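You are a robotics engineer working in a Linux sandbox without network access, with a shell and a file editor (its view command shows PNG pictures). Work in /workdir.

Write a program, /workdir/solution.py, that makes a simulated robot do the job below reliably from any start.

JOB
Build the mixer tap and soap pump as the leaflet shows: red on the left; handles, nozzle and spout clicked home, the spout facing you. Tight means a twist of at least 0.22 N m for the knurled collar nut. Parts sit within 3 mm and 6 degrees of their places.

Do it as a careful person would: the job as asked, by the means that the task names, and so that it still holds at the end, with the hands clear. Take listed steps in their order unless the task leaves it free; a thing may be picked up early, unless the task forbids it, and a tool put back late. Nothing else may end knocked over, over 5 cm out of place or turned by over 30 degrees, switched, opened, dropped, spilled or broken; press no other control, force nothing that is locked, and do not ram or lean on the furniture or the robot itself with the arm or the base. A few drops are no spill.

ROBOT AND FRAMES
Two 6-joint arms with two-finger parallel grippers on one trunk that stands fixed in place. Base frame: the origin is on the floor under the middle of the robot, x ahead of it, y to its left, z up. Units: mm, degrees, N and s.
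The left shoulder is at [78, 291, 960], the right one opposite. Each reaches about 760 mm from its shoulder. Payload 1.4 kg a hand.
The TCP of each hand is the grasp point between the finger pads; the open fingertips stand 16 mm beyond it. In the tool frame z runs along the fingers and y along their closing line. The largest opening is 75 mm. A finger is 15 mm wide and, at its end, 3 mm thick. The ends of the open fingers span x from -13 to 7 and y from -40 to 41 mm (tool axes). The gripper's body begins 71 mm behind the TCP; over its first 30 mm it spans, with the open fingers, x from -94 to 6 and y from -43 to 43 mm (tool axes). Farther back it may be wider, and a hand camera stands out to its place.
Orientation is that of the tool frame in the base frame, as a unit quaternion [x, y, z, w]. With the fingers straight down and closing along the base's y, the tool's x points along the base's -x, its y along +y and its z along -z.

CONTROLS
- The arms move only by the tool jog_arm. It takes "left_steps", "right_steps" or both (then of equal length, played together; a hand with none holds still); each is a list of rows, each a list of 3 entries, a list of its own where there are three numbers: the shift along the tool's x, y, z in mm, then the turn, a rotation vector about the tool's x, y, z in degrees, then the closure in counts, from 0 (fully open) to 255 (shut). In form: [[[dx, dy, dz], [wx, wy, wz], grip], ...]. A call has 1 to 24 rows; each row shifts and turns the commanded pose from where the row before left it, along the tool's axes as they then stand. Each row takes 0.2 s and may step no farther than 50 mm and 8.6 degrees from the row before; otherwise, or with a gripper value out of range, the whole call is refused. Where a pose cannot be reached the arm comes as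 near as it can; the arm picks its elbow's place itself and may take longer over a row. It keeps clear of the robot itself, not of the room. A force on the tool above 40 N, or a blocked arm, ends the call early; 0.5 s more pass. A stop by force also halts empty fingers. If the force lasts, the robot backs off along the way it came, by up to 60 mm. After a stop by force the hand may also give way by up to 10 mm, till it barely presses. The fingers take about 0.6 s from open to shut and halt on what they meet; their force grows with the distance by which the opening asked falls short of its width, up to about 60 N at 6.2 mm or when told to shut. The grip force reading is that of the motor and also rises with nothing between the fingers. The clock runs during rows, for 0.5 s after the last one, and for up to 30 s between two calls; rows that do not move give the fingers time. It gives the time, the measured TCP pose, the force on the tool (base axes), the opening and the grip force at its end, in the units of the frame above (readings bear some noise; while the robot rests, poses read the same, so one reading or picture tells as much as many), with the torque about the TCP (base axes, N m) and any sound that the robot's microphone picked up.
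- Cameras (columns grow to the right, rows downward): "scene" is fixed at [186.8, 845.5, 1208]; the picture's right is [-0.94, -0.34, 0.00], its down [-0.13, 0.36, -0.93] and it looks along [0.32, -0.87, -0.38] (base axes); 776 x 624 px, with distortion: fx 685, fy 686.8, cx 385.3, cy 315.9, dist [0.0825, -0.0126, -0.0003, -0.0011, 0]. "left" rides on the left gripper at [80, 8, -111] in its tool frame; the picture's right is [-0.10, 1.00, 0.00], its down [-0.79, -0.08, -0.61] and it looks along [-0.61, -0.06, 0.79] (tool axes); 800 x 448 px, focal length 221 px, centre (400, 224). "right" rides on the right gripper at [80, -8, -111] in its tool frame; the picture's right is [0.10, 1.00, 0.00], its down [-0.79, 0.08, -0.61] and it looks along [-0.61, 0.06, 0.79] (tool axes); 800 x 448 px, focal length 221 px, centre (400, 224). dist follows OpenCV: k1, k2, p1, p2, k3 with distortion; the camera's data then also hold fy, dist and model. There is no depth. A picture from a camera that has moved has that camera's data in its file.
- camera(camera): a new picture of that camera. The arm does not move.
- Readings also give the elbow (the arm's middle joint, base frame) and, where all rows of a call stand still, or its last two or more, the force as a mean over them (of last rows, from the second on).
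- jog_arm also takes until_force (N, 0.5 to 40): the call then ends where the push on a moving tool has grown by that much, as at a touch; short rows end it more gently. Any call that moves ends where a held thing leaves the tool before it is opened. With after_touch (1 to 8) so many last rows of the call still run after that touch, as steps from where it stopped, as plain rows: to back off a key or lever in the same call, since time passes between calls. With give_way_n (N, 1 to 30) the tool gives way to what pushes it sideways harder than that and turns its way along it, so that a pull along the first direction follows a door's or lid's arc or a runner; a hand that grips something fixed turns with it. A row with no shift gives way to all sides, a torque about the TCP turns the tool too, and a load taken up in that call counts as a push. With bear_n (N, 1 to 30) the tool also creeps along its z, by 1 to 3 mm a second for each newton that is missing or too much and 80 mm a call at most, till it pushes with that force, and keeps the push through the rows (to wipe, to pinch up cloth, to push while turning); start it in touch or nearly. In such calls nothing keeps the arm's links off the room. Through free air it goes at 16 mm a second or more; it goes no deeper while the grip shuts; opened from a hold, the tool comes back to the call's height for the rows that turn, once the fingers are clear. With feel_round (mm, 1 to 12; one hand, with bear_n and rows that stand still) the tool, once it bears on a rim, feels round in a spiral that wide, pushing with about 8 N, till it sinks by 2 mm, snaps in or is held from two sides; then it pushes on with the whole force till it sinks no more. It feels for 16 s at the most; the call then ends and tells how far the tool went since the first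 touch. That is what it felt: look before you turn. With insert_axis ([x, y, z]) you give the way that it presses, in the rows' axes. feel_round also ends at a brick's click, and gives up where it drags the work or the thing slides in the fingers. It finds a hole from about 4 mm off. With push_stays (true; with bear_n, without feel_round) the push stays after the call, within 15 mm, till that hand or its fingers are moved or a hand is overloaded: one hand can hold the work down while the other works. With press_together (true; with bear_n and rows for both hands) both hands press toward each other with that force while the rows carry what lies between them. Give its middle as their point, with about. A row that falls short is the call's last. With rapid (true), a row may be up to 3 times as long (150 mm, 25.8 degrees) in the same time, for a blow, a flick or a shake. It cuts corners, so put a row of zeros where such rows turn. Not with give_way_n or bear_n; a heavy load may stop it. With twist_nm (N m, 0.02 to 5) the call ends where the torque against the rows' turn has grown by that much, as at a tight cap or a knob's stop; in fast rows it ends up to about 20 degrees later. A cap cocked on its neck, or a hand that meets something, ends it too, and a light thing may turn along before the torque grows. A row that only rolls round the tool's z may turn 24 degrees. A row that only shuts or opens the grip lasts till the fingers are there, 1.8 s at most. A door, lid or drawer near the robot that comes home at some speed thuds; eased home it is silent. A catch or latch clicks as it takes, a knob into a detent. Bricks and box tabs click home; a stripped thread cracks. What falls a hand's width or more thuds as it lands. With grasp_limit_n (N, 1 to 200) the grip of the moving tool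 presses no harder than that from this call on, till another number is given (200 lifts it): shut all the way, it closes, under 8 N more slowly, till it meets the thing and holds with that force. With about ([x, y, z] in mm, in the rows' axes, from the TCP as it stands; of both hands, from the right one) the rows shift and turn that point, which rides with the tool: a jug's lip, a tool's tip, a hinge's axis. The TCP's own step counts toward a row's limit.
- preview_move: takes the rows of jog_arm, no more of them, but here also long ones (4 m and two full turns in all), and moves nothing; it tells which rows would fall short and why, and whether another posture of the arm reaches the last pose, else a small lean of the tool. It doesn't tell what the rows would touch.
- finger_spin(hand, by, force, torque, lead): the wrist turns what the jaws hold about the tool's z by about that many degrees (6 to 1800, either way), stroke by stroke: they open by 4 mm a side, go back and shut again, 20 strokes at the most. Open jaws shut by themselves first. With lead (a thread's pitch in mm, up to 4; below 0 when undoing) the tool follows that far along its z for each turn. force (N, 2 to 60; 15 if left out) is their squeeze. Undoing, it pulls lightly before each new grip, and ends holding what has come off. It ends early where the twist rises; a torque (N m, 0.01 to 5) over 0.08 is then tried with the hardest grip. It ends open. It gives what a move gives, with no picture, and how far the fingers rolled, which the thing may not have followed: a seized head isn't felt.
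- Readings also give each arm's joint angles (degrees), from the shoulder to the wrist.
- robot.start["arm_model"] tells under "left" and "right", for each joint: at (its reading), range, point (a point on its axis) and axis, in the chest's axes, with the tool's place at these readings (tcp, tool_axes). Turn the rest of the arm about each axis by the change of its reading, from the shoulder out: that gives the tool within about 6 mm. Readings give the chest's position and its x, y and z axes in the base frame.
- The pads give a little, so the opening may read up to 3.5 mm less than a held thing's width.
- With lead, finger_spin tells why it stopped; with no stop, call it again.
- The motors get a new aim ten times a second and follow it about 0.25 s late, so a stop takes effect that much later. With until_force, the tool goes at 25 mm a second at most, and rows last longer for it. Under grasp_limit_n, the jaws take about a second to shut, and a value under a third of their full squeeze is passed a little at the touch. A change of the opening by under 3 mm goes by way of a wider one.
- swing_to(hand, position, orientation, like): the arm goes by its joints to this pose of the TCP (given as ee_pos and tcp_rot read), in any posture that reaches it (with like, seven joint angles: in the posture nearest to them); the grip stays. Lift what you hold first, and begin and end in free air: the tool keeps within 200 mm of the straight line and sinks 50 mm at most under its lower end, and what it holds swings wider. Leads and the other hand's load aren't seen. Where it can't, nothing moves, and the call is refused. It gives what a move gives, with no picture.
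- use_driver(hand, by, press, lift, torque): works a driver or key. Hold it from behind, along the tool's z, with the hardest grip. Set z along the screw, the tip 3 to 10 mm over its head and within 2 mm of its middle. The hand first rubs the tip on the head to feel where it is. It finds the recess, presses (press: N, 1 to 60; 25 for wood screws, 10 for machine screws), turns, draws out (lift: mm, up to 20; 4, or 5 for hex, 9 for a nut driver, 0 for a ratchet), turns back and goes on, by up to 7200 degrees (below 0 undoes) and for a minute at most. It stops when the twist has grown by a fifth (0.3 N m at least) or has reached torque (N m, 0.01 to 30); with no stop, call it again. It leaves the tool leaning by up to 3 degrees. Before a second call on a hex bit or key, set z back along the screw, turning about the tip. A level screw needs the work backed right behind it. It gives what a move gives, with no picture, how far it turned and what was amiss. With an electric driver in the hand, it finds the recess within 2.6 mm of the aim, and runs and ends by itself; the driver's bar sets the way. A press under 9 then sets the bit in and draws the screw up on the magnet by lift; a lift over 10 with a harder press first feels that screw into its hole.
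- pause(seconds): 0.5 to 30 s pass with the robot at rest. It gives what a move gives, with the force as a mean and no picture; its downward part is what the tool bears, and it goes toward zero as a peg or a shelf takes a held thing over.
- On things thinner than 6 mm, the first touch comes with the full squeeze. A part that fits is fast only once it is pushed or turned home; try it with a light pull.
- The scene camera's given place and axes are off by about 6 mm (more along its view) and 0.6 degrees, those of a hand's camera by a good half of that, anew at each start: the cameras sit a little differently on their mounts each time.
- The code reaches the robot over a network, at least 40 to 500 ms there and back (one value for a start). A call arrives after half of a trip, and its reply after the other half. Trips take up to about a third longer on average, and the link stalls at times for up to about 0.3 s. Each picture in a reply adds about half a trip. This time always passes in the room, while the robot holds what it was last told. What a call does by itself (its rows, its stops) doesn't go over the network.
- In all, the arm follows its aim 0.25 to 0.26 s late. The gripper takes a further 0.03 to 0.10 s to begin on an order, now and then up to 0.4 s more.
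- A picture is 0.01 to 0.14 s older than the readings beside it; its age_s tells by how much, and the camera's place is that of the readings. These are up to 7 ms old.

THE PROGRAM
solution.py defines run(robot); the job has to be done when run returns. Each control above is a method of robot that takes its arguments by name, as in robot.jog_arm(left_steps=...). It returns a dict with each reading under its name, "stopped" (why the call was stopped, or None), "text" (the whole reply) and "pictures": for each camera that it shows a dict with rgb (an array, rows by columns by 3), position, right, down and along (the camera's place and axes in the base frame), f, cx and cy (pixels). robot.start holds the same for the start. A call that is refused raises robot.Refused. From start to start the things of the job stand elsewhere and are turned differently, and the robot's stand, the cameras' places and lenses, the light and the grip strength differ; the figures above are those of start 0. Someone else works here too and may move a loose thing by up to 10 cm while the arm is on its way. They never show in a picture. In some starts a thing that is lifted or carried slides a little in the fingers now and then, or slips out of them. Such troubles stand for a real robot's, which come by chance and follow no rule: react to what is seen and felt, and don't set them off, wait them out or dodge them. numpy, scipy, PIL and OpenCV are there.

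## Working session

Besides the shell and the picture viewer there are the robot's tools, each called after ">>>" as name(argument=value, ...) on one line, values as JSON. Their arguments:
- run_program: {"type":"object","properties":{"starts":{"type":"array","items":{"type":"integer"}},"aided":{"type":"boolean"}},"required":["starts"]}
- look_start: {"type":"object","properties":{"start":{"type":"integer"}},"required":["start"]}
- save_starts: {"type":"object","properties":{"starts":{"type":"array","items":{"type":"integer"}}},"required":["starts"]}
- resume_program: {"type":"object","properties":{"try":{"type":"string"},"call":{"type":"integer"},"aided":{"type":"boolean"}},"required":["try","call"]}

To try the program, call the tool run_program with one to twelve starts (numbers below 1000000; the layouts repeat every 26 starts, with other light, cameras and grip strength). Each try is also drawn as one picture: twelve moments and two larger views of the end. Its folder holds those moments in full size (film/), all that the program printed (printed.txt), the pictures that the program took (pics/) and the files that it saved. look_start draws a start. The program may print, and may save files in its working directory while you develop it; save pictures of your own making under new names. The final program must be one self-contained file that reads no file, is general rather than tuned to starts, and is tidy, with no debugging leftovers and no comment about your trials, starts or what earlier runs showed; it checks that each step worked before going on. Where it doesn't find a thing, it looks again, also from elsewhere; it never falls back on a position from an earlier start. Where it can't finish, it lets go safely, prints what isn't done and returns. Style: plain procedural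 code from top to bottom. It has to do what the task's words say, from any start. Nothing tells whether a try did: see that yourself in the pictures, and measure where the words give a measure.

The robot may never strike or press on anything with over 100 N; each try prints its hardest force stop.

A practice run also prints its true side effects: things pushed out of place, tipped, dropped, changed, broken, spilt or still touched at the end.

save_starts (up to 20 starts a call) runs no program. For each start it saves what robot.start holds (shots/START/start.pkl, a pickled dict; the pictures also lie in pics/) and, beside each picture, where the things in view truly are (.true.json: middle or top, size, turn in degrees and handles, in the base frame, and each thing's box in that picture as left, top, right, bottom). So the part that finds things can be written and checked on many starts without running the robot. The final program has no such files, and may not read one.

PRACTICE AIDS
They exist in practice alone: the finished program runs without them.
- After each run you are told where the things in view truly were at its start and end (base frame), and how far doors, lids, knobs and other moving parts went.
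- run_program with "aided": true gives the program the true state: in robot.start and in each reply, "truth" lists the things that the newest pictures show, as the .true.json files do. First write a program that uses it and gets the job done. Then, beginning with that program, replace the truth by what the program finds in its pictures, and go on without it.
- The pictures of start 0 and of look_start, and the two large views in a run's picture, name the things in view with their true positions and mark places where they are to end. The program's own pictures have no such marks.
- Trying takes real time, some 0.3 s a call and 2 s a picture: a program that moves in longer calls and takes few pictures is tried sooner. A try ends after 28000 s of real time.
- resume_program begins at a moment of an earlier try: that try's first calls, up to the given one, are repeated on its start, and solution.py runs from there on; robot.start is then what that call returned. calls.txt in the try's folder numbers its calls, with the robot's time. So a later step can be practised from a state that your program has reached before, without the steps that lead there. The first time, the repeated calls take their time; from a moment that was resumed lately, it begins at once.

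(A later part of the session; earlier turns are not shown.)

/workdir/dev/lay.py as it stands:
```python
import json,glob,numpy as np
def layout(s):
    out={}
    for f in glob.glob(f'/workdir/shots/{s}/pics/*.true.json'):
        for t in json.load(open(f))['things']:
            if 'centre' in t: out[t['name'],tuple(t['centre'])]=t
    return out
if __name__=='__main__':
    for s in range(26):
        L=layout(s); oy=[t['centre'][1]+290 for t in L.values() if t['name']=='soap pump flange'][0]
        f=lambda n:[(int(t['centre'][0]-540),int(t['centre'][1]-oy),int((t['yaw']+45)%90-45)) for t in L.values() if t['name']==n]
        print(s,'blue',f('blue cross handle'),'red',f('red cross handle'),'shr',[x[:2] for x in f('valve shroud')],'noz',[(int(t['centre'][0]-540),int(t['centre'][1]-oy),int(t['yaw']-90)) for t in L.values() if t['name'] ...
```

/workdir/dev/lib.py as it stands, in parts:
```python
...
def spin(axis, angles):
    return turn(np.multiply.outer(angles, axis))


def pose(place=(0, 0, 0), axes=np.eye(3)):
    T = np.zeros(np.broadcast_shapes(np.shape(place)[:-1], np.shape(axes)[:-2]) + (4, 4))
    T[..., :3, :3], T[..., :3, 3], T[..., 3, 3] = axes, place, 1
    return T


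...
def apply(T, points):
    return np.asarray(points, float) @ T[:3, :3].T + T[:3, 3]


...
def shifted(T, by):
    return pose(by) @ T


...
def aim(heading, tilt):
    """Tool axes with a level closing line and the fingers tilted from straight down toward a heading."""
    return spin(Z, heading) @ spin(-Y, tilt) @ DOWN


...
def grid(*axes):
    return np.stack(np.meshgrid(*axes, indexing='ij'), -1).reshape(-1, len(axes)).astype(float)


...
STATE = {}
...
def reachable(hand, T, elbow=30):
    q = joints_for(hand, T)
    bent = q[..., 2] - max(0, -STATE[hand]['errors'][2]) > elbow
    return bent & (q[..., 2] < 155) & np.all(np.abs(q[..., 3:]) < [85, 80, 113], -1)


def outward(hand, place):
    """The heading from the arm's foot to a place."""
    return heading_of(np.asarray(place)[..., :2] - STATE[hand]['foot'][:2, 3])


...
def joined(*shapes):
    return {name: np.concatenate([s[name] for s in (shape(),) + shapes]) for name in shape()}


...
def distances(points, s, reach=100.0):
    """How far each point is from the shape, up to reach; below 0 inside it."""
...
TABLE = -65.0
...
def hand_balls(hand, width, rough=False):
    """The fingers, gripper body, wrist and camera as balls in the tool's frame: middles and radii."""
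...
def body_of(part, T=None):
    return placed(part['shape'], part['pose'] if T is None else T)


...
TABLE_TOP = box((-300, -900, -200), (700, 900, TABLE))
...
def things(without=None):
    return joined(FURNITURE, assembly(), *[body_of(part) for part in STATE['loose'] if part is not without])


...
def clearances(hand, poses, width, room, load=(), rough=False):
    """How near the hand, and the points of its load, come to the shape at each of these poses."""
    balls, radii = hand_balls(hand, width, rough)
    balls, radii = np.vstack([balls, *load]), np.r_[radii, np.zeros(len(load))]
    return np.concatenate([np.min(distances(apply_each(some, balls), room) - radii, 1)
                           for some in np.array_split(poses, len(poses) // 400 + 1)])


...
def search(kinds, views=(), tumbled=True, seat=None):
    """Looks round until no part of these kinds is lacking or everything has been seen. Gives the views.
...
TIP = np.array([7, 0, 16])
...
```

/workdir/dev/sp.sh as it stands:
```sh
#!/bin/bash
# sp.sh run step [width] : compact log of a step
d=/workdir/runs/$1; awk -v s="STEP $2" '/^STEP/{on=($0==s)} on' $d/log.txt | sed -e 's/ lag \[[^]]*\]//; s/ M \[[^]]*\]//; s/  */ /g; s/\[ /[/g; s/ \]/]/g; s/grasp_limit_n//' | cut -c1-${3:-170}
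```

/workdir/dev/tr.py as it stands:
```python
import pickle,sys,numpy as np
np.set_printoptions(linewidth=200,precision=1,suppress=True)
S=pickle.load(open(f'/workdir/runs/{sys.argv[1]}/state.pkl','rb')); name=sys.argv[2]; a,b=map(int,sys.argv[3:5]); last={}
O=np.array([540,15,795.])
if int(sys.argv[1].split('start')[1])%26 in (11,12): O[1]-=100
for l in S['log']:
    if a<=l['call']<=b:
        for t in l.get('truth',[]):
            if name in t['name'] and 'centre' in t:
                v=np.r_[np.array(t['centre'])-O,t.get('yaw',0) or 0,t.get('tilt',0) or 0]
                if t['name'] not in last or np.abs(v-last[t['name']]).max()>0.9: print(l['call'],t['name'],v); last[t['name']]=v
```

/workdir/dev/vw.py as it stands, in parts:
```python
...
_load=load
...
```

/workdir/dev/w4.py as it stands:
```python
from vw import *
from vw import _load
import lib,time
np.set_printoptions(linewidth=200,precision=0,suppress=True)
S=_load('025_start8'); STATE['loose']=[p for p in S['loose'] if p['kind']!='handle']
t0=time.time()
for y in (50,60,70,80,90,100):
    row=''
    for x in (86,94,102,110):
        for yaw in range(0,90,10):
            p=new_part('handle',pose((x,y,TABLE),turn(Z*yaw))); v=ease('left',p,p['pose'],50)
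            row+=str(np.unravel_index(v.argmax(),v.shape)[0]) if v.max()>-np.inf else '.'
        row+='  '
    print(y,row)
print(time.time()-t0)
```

>>> resume_program(try="025_start8", call=741, aided=true)

```text
start 8: the program ran to its end; ended at 2535 s after 372 calls; force stops 0; side effects: none; picture: runs/026_start8/film.png
truly, at the start (base frame, mm): red tap cartridge middle [427.0, 213.0, 755.0], turned -115.0 degrees; valve shroud middle [567.0, 222.0, 742.0], turned -127.0 degrees; blue tap cartridge middle [403.0, 168.0, 755.0], turned -93.0 degrees; valve shroud middle [486.0, 187.0, 742.0], turned -92.0 degrees; spout bush middle [332.0, -392.0, 747.0], turned -88.0 degrees; spout trim ring middle [432.0, -426.0, 736.0], turned -91.0 degrees; soap pump flange middle [370.0, -275.0, 760.0], turned -90.0 degrees; soap pump middle [440.0, -275.0, 778.0], turned -90.0 degrees; knurled collar nut middle [406.0, 298.0, 737.0], turned -92.0 degrees; red cross handle middle [695.0, 264.0, 744.0], turned -69.0 degrees; knurled collar nut middle [338.0, 139.0, 737.0], turned -108.0 degrees; swivel spout middle [559.0, -313.0, 842.0], turned 50.0 degrees; soap nozzle middle [550.0, -422.0, 742.0], turned 73.0 degrees
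truly, at the end (base frame, mm): red tap cartridge middle [541.0, 90.0, 856.0], turned -126.0 degrees; valve shroud middle [541.0, 89.0, 857.0], turned -137.0 degrees; blue tap cartridge middle [541.0, -60.0, 856.0], turned -120.0 degrees; valve shroud middle [540.0, -60.0, 857.0], turned -115.0 degrees; spout bush middle [541.0, 15.0, 848.0], turned -30.0 degrees; spout trim ring middle [542.0, 16.0, 863.0], turned -34.0 degrees; soap pump flange middle [541.0, -155.0, 795.0], turned -81.0 degrees; soap pump middle [542.0, -155.0, 805.0], turned -80.0 degrees; red cross handle middle [535.0, 91.0, 889.0], turned -91.0 degrees; blue cross handle middle [630.0, 87.0, 744.0], turned 58.0 degrees; swivel spout middle [559.0, -313.0, 842.0], turned 50.0 degrees; soap nozzle middle [520.0, -154.0, 846.0], turned -91.0 degrees; concrete sample middle [380.0, -575.0, 738.0], turned -87.0 degrees; oak sample middle [490.0, -575.0, 738.0], turned -94.0 degrees
truly, parts that move: brown mailer left lid wing turns from 90 (shut) to 0 (open) degrees: 0 at the start, 0 to 0 on the way, 0 at the end
Stopped: the handle was not where it had been. Not done: blue handle, spout
```

```bash
cd /workdir/dev; ./sp.sh 026_start8 "blue handle" 170 | grep -E "DRAG|TRUTH|touch|way out|MISHAP|FOUND|PLAN|FAILED|locate|hunch" | awk '/TRUTH/{if($0==p[$2])next;p[$2]=$0}1' | cut -c1-170 | head -120; ./sp.sh 025_start8 "red handle" 170 | tail -22
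```

```text
DRAG blue handle [86.19 43.9 -65.]
 touch -0.3 left
 locate handle [-1.34 1.51 1.37] 0.42
 locate handle [-0.39 1.56 -4.1] 0.32
 touch 1.1 left
 way out [6. 9. 8. 8. 7. 4.]
MARK touch 754 MB 150 cpu 10 threads 1 1 05:41
 TRUTH red cross handle [1. 75. 90.] tilt 0 yaw -90.0
 TRUTH blue cross handle [85. 49. -51.] tilt 0 yaw -67.0
 TRUTH blue cross handle [88. 58. -49.] tilt 16 yaw -35.0
 TRUTH blue cross handle [90. 62. -47.] tilt 32 yaw -27.0
 hunch 531 [90.61 44.08 -48.] handle/0 0.50 handle/41 0.30 handle/180 0.28
 hunch 414 [89.29 49.8 -48.] handle/0 0.37 handle/41 0.30 handle/137 0.26
 hunch 414 [89.29 49.8 -48.] handle/0 0.37 handle/41 0.30 handle/137 0.26
 hunch 414 [89.07 50.69 -48.] handle/0 0.36 handle/41 0.33 handle/137 0.27
 hunch 375 [88.51 50.76 -48.] handle/0 0.34 handle/41 0.26 handle/137 0.22
 hunch 375 [88.51 50.76 -48.] handle/0 0.34 handle/41 0.26 handle/137 0.22
 hunch 324 [88.51 50.76 -48.] handle/0 0.35 handle/137 0.28 handle/41 0.27
 hunch 324 [88.51 50.76 -48.] handle/0 0.35 handle/137 0.28 handle/41 0.27
 hunch 324 [88.51 50.76 -48.] handle/0 0.35 handle/137 0.28 handle/41 0.27
 hunch 338 [88.51 50.76 -48.] handle/0 0.34 handle/41 0.27 handle/137 0.23
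 hunch 338 [88.51 50.76 -48.] handle/0 0.34 handle/41 0.27 handle/137 0.23
 hunch 338 [88.51 50.76 -48.] handle/0 0.34 handle/41 0.27 handle/137 0.23
 hunch 338 [88.51 50.76 -48.] handle/0 0.34 handle/41 0.27 handle/137 0.23
 hunch 450 [-8.66 -174.26 -44.45] handle/41 0.36 handle/137 0.27 handle/0 0.07
 hunch 338 [88.51 50.76 -48.] handle/0 0.34 handle/41 0.27 handle/137 0.23
 hunch 450 [-8.66 -174.26 -44.45] handle/41 0.36 handle/137 0.27 handle/0 0.07
 hunch 338 [88.51 50.76 -48.] handle/0 0.34 handle/41 0.27 handle/137 0.23
 hunch 450 [-8.66 -174.26 -44.45] handle/41 0.36 handle/137 0.27 handle/0 0.07
 hunch 324 [88.51 50.76 -48.] handle/0 0.35 handle/137 0.28 handle/41 0.27
 hunch 440 [-8.65 -174.36 -44.45] handle/41 0.36 handle/137 0.28 handle/0 0.10
 hunch 324 [88.51 50.76 -48.] handle/0 0.35 handle/137 0.28 handle/41 0.27
 hunch 440 [-8.65 -174.36 -44.45] handle/41 0.36 handle/137 0.28 handle/0 0.10
 hunch 324 [88.51 50.76 -48.] handle/0 0.35 handle/137 0.28 handle/41 0.27
 hunch 440 [-8.65 -174.36 -44.45] handle/41 0.36 handle/137 0.28 handle/0 0.10
 hunch 324 [88.51 50.76 -48.] handle/0 0.35 handle/137 0.28 handle/41 0.27
 hunch 397 [-12.63 -174.24 -44.45] handle/41 0.34 handle/137 0.25 handle/0 0.09
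 hunch 324 [88.51 50.76 -48.] handle/0 0.35 handle/137 0.28 handle/41 0.27
 hunch 431 [-8.63 -174.35 -44.45] handle/41 0.33 handle/137 0.28 handle/0 0.09
 hunch 324 [88.51 50.76 -48.] handle/0 0.35 handle/137 0.28 handle/41 0.27
 hunch 431 [-8.63 -174.35 -44.45] handle/41 0.33 handle/137 0.28 handle/0 0.09
 hunch 324 [88.51 50.76 -48.] handle/0 0.35 handle/137 0.28 handle/41 0.27
FOUND handle [88.51 50.76 -65.] tilt 0 yaw 54 tint -0.09
DRAG blue handle [88.51 50.76 -65.]
 touch 1.6 left
 locate handle [-0.51 2.07 -2.07] 0.36
 locate handle [-0.76 -0.06 -1.31] 0.33
 touch 2.4 left
 way out [5. 8. 7. 7. 7. 7. 7. 7. 8. 7. 7. 7. 7. 7. 9. 11. 13. 14. 17. 15. 14. 14. 14. 14. 14. 14. 14. 14. 14. 14. 14. 14. 14. 14. 14. 14. 20. 26. 32. 37. 42. 45. 45.]
MARK touch 829 MB 205 cpu 92 threads 1 1 05:47
 TRUTH blue cross handle [86. 54. -51.] tilt 0 yaw -37.0
 TRUTH blue cross handle [90. 61. -49.] tilt 16 yaw -20.0
 TRUTH blue cross handle [91. 57. -51.] tilt 0 yaw -9.0
 hunch 448 [92.48 54.11 -48.] handle/0 0.45 handle/41 0.32 handle/180 0.26
 hunch 511 [91.95 54.6 -48.] handle/0 0.53 handle/180 0.31 handle/41 0.27
 hunch 442 [91.9 54.67 -48.] handle/0 0.54 handle/41 0.27 handle/180 0.27
FOUND handle [91.9 54.67 -65.] tilt 0 yaw 80 tint -0.13
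DRAG blue handle [91.9 54.67 -65.]
 touch 4.5 left
 locate handle [1.99 1.64 -0.21] 0.25
 touch 5.1 left
 way out [9. 11. 11. 8. 6. 6. 6. 6. 6. 6. 7. 10. 11. 11. 11. 11. 14. 13. 12. 15. 14. 14. 14. 14. 14. 14. 14. 14. 14. 14. 14. 14. 14. 14. 20. 26. 32. 38. 43. 45. 45.]
MARK touch 875 MB 205 cpu 115 threads 1 1 05:50
 TRUTH blue cross handle [92. 58. -51.] tilt 0 yaw -2.0
 hunch 458 [91.74 54.02 -48.] handle/0 0.52 handle/41 0.29 handle/137 0.27
 hunch 414 [92.01 54.6 -48.] handle/0 0.58 handle/41 0.30 handle/137 0.30
FOUND handle [92.01 54.6 -65.] tilt 0 yaw -3 tint -0.11
DRAG blue handle [92.01 54.6 -65.]
 touch 4.5 left
 locate handle [2.14 2.65 0.63] 0.31
 touch 6.1 left
 way out [10. 10. 10. 8. 7. 6. 6. 6. 6. 7. 8. 10. 10. 11. 11. 10. 14. 16. 17. 17. 16. 16. 16. 16. 16. 16. 16. 16. 16. 16. 16. 16. 16. 22. 26. 31. 36. 41. 45. 45.]
MARK touch 922 MB 205 cpu 137 threads 1 1 05:52
 TRUTH blue cross handle [91. 57. -51.] tilt 0 yaw -1.0
 hunch 519 [91.25 52.77 -48.] handle/0 0.57 handle/137 0.33 handle/180 0.33
 hunch 464 [91.68 53.39 -48.] handle/0 0.57 handle/137 0.34 handle/41 0.28
FOUND handle [91.68 53.39 -65.] tilt 0 yaw 0 tint -0.11
DRAG blue handle [91.68 53.39 -65.]
 touch 3.7 left
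 locate handle [-1.07 1.29 -1.24] 0.41
 locate handle [0.89 0.89 -2.49] 0.31
 touch 4.9 left
 way out [7. 10. 10. 9. 6. 6. 6. 7. 7. 7. 8. 11. 12. 16. 12. 11. 16. 15. 13. 12. 12. 12. 12. 12. 12. 12. 12. 12. 12. 12. 12. 12. 18. 22. 27. 32. 37. 43. 45. 45.]
MARK touch 972 MB 205 cpu 161 threads 1 1 05:55
 TRUTH blue cross handle [88. 59. -51.] tilt 0 yaw 0.0
 TRUTH blue cross handle [86. 70. -50.] tilt 6 yaw 38.0
 TRUTH blue cross handle [91. 81. -47.] tilt 32 yaw 60.0
 hunch 649 [158.28 241.04 -44.45] handle/41 0.34 handle/180 0.25 handle/137 0.24
 hunch 351 [96.31 81.54 -44.45] handle/41 0.36 handle/0 0.28 handle/137 0.28
 hunch 638 [92.84 81.53 -44.45] handle/41 0.53 handle/137 0.47 handle/0 0.32
 hunch 639 [93.7 79.18 -44.45] handle/41 0.58 handle/137 0.43 handle/0 0.31
FOUND handle [98.21 68.98 -57.28] tilt 41 yaw 167 tint -0.26
DRAG blue handle [98.21 68.98 -57.28]
 touch 9.5 left
 locate handle [-6.75 0.42 -1.21] 0.33
 locate handle [5.17 4.08 -0.5] 0.33
 touch 9.8 left
 way out [-1. -1. 3. 6. 6. 6. 10. 13. 15. 16. 15. 16. 17. 13. 12. 17. 17. 17. 17. 17. 17. 17. 17. 17. 17. 17. 17. 22. 28. 33. 39. 45. 45. 45. 45. 45. 45.]
MARK touch 1016 MB 205 cpu 183 threads 1 1 05:57
 TRUTH blue cross handle [91. 81. -47.] tilt 31 yaw 59.0
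 TRUTH blue cross handle [90. 72. -51.] tilt 0 yaw 58.0
 hunch 472 [90.66 71.51 -48.] handle/0 0.46 handle/180 0.46 handle/41 0.23
 hunch 549 [90.49 69.89 -48.] handle/0 0.54 handle/180 0.29 handle/41 0.24
FOUND handle [90.49 69.89 -65.] tilt 0 yaw 60 tint -0.12
DRAG blue handle [90.49 69.89 -65.]
 touch 3.0 left
 locate handle [-1.21 3.41 1.51] 0.24
 locate handle [-8.16 6.43 -6.52] 0.05
MISHAP the handle was not where it had been 1049
 hunch 561 [91.28 68.3 -48.] handle/0 0.53 handle/41 0.28 handle/137 0.23
 hunch 469 [91.15 69.17 -48.] handle/0 0.48 handle/41 0.24 handle/137 0.20
FOUND handle [91.15 69.17 -65.] tilt 0 yaw 60 tint -0.14
DRAG blue handle [91.15 69.17 -65.]
 touch 3.3 left
 locate handle [-0.51 2.26 2.25] 0.26
 locate handle [2.5 6.78 -7.54] 0.08
MISHAP the handle was not where it had been 1058
 hunch 547 [91.52 65.71 -48.] handle/0 0.60 handle/180 0.29 handle/41 0.27
 hunch 438 [90.94 68.68 -48.] handle/0 0.50 handle/180 0.25 handle/137 0.24
FOUND handle [90.94 68.68 -65.] tilt 0 yaw 59 tint -0.13
 miss [-0.41 -0.34 -0.17 -2.02 1.91 4.88]
 728 l 1608.6 [-4.9 73.2 122.6] h0 t29.1 F [0.64, -0.51, -0.41] w 64.9 54.2 
 tap left [-0.65 -0.17 -0.06 1.27 -3.25 -0.71] 0.5
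 tap right [-0.43 -0.01 -0.04 -0.29 -1.68 -0.51] 0.53
 held [0.21 -0.7 0.13 -0.17 -0.08 -0.12] [0.45 0.46] at [-0.23 74.48 92.66] [-0.65 -0.31]
 miss [0.2 -0.3 0.19 -0.24 -0.51 1.72]
 731 l 1612.8 [-4.7 74.5 120.5] h0 t28.9 F [0.4, -0.33, -0.18] w 64.9 54.1 
 tap left [-0.61 -0.21 -0.02 0.92 -3.21 -0.56] 0.47
 tap right [-0.5 0.04 -0.04 -0.26 -1.84 -0.51] 0.51
 held [0.24 0.26 0.45 -0.1 0.08 0.03] [0.43 0.55] at [-0.18 75.21 90.49] [0.17 -0.22]
 miss [0.06 -0. -0.03 -0.07 0.11 -0.53]
 734 l 1616.5 [-3.5 74.3 118.] h0 t29.0 F [0.02, -0.18, -0.4] w 64.9 54.2 
 735 l 1618.3 [-3.9 73.9 114.6] h0 t29.0 F [-0.43, 0.34, -0.22] w 64.9 54.0 
 736 l 1620.5 [-4.4 74.5 108.5] h0 t28.9 F [0.07, -0.04, -0.48] w 64.9 53.9 
 737 l 1622.4 [-4.5 75.2 105.8] h0 t28.8 F [-1.13, 0.27, 1.4] w 64.9 54.3 heard: snap
 BASE 75.8 ['snap']
 738 l 1624.6 [-4.8 75. 106.2] h0 t28.7 F [0.09, 0.37, -0.1] w 74.9 0.0 
 739 l 1626.7 [-2.6 73.6 135.8] h0 t29.4 F [1.14, -0.05, 0.1] w 74.9 0.0 
 tap left [-0.66 -0.09 0.02 0.95 -3.77 -1.05] 0.47
 tap right [-0.46 0.09 -0.03 -0.05 -1.83 -0.22] 0.55
 seen handle 0 [0.33 0.49 0.55 0.51 0.35 0.23 0.15 0.13 0.11 0.13 0.12 0.07 0.02 -0.02 -0.02]
MARK red_handle 741 MB 216 cpu 161 threads 1 1 02:29
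```

```bash
cd /workdir/dev; python3 tr.py 026_start8 "red cross" 742 1200 | cut -c1-160 | awk '{k=$0; sub(/^[ ]*[0-9]+/,"",k)} k!=p{print; p=k}' | head -30; ./sp.sh 026_start8 "blue handle" 170 | grep -E "^ [0-9]+ [lr] " | awk '{f=$0} /F \[/{print}' | python3 -c "
import sys,re
for l in sys.stdin:
    F=[float(x) for x in re.search(r'F \[([^\]]*)\]',l).group(1).split(',')]
    if max(map(abs,F))>7: print(l,end='')
" | head -30
```

```text
742 red cross handle [  1.  75.  90. -90.   0.]
1050 red cross handle [ -5.  76.  94. -91.  32.]
```

View /workdir/runs/026_start8/film.png

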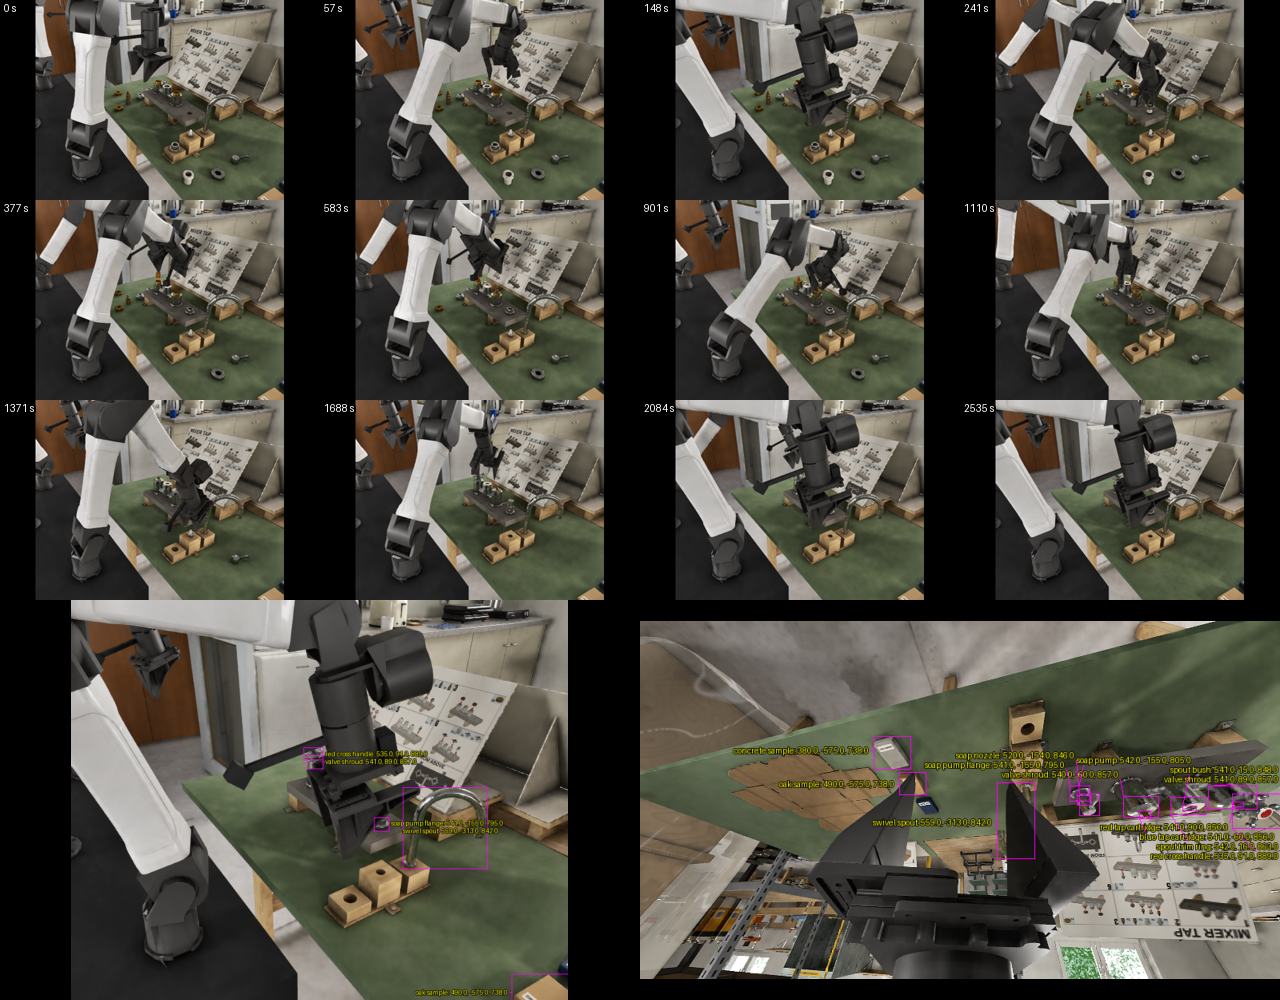

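```bash
cd /workdir/dev; export OMP_NUM_THREADS=1; ./sp.sh 026_start8 "blue handle" 170 | grep -E -B12 -A4 "^ 1050 " | cut -c1-160; python3 - <<'E'
from vw import *
from vw import _load
import lib
np.set_printoptions(linewidth=200,precision=1,suppress=True)
S=_load('026_start8')
red=[p for p in S['built'] if p['kind']=='handle'][0]
for l in S['log']:
    if l['hand']=='left':
        balls,radii=hand_balls('left',l['left_gripper_width']); d=distances(apply(l['true'],balls),body_of(red))-radii
        if d.min()<6: print(l['call'],round(d.min(),1),balls[d.argmin()],l['true'][:3,3],[t['tilt'] for t in l.get('truth',[]) if 'red cross' in t['name']])
E
sed -e "s/STATE\['loose'\]=/STATE['built']=[]; STATE['loose']=/; s/(50,60,70,80,90,100)/(40,50,60,70,80,100)/" w4.py > w4b.py; python3 w4b.py
```

```text
DRAG blue handle [90.49 69.89 -65.]
 touch 3.0 left
 travel [88.04 75.86 53.83] (13, array([36., 14.]), np.float64(14.0), np.float64(145.0))
 1045 l 2371.2 [88.3 73.9 55.9] h-39 t37.6 F [-0.66, -0.17, -0.05] w 0.2 43.0 
 locate handle [-1.21 3.41 1.51] 0.24
 travel [91.48 77.47 28.91] (3, array([19., 5.]), np.float64(5.0), np.float64(61.0))
 1047 l 2373.8 [91.9 75.6 31.7] h-40 t37.5 F [-4.1, 0.9, 0.3] w 0.2 43.2 
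 1048 l 2376.1 [90.4 76.9 9.1] h-40 t37.2 F [1.83, -0.52, -0.31] w 0.2 43.2 
 locate handle [-8.16 6.43 -6.52] 0.05
MISHAP the handle was not where it had been 1049
LOOK ['handle'] [90. 75. -53.]
 travel [55.81 167.95 65.18] (16, array([6., 38.]), np.float64(6.0), np.float64(153.0))
 1050 l 2381.0 [55.5 167.9 66.1] h-75 t44.8 F [2.12, -0.1, -0.1] w 74.8 0.1 heard: pop
 hunch 561 [91.28 68.3 -48.] handle/0 0.53 handle/41 0.28 handle/137 0.23
LOOK ['handle'] [91.28 68.3 -48.]
 travel [9.6 147.35 142.02] (7, array([38., 34.]), np.float64(27.0), np.float64(142.0))
 1052 l 2385.3 [9.2 146.6 144.] h-49 t30.3 F [-2.43, 0.64, -0.26] w 74.8 0.0 
748 5.3 [-37.6 -38.  -95. ] [91.5 57.1  2.2] [0]
822 5.5 [-37.6 -38.  -95. ] [90.9 58.6  1.1] [0]
823 5.8 [-50.4 -38.  -95. ] [ 91.   59.4 -12. ] [0]
824 5.4 [-50.4 -38.  -95. ] [ 90.8  58.2 -16.5] [0]
868 4.0 [  55.    6. -124.] [93.8 62.8 31.3] [0]
869 1.5 [  55.    6. -124.] [92.8 63.4 10.2] [0]
871 3.9 [  1.  -25.3 -95. ] [92.3 63.3  1.9] [0]
916 4.6 [  55.    6. -124.] [94.5 64.1 31.6] [0]
917 3.0 [  55.    6. -124.] [92.7 64.4  7.7] [0]
919 5.0 [  1.  -25.3 -95. ] [94.2 64.1  3.6] [0]
1047 4.3 [  1. -38. -77.] [91.9 75.6 31.7] [0]
1056 3.8 [  1. -38. -77.] [90.9 76.8 30.4] [32]
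1092 2.5 [  1. -38. -77.] [90.6 77.4 29.5] [32]
1093 5.2 [  1. -38. -95.] [90.3 76.7  6.2] [32]
40 .........  .........  .........  .........  
50 .........  .........  .........  .........  
60 .........  .........  3........  ........5  
70 .........  ........5  3.......5  5324....5  
80 ......1..  32......5  332.....5  5324....5  
100 32..11115  3224...15  33226...0  532226..5  
5.7592668533325195
```

```bash
cd /workdir/dev; export OMP_NUM_THREADS=1; cat > w12.py <<'E'
from vw import *
from vw import _load
import lib
np.set_printoptions(linewidth=200,precision=0,suppress=True)
S=_load('025_start8'); STATE['loose']=[]; STATE['built']=[]
room=joined(TABLE_TOP,things())
for y in range(10,101,10):
    row=[]
    for x in range(76,125,8):
        top=np.array([x,y,TABLE+11]); off,tilt,roll=grid(np.arange(-80,81,10),np.arange(20,66,5),[-21,-14,-7,0,7,14,21]).T
        heading=outward('left',top)+off; poses=pose(top,aim(heading,tilt)@spin(X,roll))@pose(-TIP)
        good=reachable('left',poses,30)&reachable('left',shifted(poses,Z*45),30)
        if not good.any(): row.append('       --      '); continue
        c=clearances('left',poses[good],0,room); i=c.argmax()
        row.append('%3.0f h%3.0f t%2.0f r%3.0f'%(c[i],heading[good][i],tilt[good][i],roll[good][i]))
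    print(y,' |'.join(row))
E
python3 w12.py; python3 - <<'E'
import pickle,numpy as np
from lay import layout
for n in range(26):
    L=layout(n); print(n,[(np.array(t['centre'][:2])-[540,15 if n not in(11,12) else -85]).tolist()+[t['yaw']] for k,t in L.items() if 'blue cross' in k[0]],end='; ')
E
```

```text
10  -7 h -6 t30 r 14 | -6 h  4 t30 r 14 | -3 h-56 t50 r 14 | -0 h-65 t45 r  0 |  1 h-85 t45 r-14 |  3 h-65 t50 r  0 |  0 h-75 t45 r-14
20  -8 h 14 t25 r 21 | -3 h-35 t40 r 21 | -2 h-95 t40 r-14 |  2 h-35 t45 r 21 |  2 h-34 t45 r 21 |  5 h-54 t50 r  7 |  4 h-64 t45 r -7
30  -7 h 15 t20 r 21 | -3 h-34 t40 r 21 | -3 h-94 t40 r-14 |  1 h-34 t45 r 21 |  2 h-34 t45 r 21 |  5 h-73 t45 r -7 |  5 h-63 t45 r -7
40  -5 h -4 t25 r 21 | -3 h  6 t30 r  7 | -1 h-23 t35 r 21 |  1 h-33 t45 r 21 |  6 h-43 t40 r  7 |  5 h-92 t30 r-21 |  5 h-62 t45 r -7
50  -5 h -3 t25 r 21 | -4 h-23 t35 r 21 |  1 h-22 t35 r 21 |  1 h-62 t40 r  0 |  6 h-42 t40 r  7 |  8 h-62 t45 r  0 |  5 h-81 t30 r-21
60  -5 h -2 t25 r 21 | -0 h -2 t25 r 21 |  1 h-22 t35 r 21 |  2 h-31 t40 r 21 |  6 h-41 t40 r  7 |  7 h-61 t45 r  0 |  7 h-71 t35 r-14
70  -5 h -1 t25 r 21 |  1 h -1 t25 r 14 |  4 h-11 t30 r 21 |  3 h-31 t40 r 21 |  6 h-40 t40 r  7 |  7 h-70 t40 r -7 |  7 h-70 t35 r-14
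80  -4 h-60 t55 r 14 |  1 h -0 t25 r 14 |  5 h  0 t25 r 21 |  4 h-10 t30 r 14 |  6 h-39 t40 r  7 |  8 h-99 t25 r-21 |  8 h-79 t25 r-21
90  -2 h-60 t50 r 14 |  2 h -9 t25 r 21 |  7 h  1 t25 r 21 |  7 h-99 t50 r-14 | 10 h-89 t45 r-14 |  9 h-98 t40 r-21 |  9 h-78 t35 r-14
100  -0 h-49 t45 r 21 |  6 h-48 t50 r 21 | 10 h-58 t50 r 14 |  9 h-58 t50 r  7 | 11 h-68 t45 r  0 | 10 h-97 t40 r-21 | 10 h-97 t30 r-21
0 [[106.0, 84.0, -62.0]]; 1 [[84.0, 159.0, -36.0]]; 2 [[101.0, 89.0, -33.0]]; 3 []; 4 []; 5 []; 6 []; 7 [[48.0, 197.0, -39.0]]; 8 []; 9 [[104.0, 190.0, -41.0]]; 10 [[73.0, 191.0, -19.0]]; 11 []; 12 [[62.0, 193.0, -58.0]]; 13 [[42.0, 175.0, -17.0]]; 14 [[38.0, 182.0, -40.0]]; 15 [[50.0, 192.0, -46.0]]; 16 [[47.0, 202.0, -44.0]]; 17 []; 18 [[106.0, 143.0, -23.0]]; 19 [[46.0, 183.0, -36.0]]; 20 []; 21 []; 22 [[83.0, 173.0, -69.0]]; 23 [[85.0, 175.0, -61.0]]; 24 []; 25 [[-97.0, 63.0, -53.0]]; 
```

```bash
cd /workdir/dev; ls; wc -l src/*.py main.py; cat mk.sh; cat ed.py; nproc
```

```text
base0.py
build.py
c1.py
dims.py
dims2.py
dims3.py
e1.py
ed.py
ef.py
f1.py
f2.py
f3.py
fing.pkl
geo.py
held_cases.pkl
k1.py
kin.py
l1.py
lay.py
lg.sh
lib.py
m1.txt
m11.txt
m12.txt
m7.txt
m8.txt
main.py
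main_024.py
main_025.py
mk
mk.sh
mock.py
mont.py
n1.py
n2.py
n3.py
n4.py
n5.py
n6.py
o1.txt
o2.txt
old_handle.py
p1.py
p2.py
p3.py
p4.py
par.pkl
q1.py
q10.py
q11.py
q2.py
q3.py
q4.py
q5.py
q6.py
q7.py
q8.py
q9.py
r1.py
rep.sh
res.sh
s1.py
s2.py
sim0.py
solution.py
sp.sh
src
src_021
src_023
src_024
src_025
t1.py
t2.py
t3.py
t4.py
t5.py
t6.py
t7.py
t8.py
t9.py
tr.py
v1.py
v2.py
v3.py
v4.py
v5.py
vw.py
w1.py
w10.py
w11.py
w12.py
w2.py
w3.py
w4.py
w4b.py
w5.py
w6.py
w7.py
w7a.txt
w7b.txt
w8.py
w9.py
x1.py
x2.py
x3.py
x4.py
x5.py
x6.py
x7.py
x8.py
x9.py
xl.py
xlib.py
zoom.py
   154 src/a_geometry.py
   197 src/b_shapes.py
   104 src/b_tparts.py
   146 src/c_vision.py
    80 src/d_motion.py
    24 src/dbg.py
   138 src/e_calibrate.py
   158 src/f_plan.py
   318 src/g_find.py
   151 src/h_grips.py
   401 src/i_handle.py
   172 main.py
  2043 total
cd /workdir/dev; python3 build.py main.py && cp /workdir/solution.py solution.py
def sub(f,a,b,n=1):
    s=open(f).read(); assert s.count(a)>=1,(f,a); open(f,'w').write(s.replace(a,b,n))
2
```

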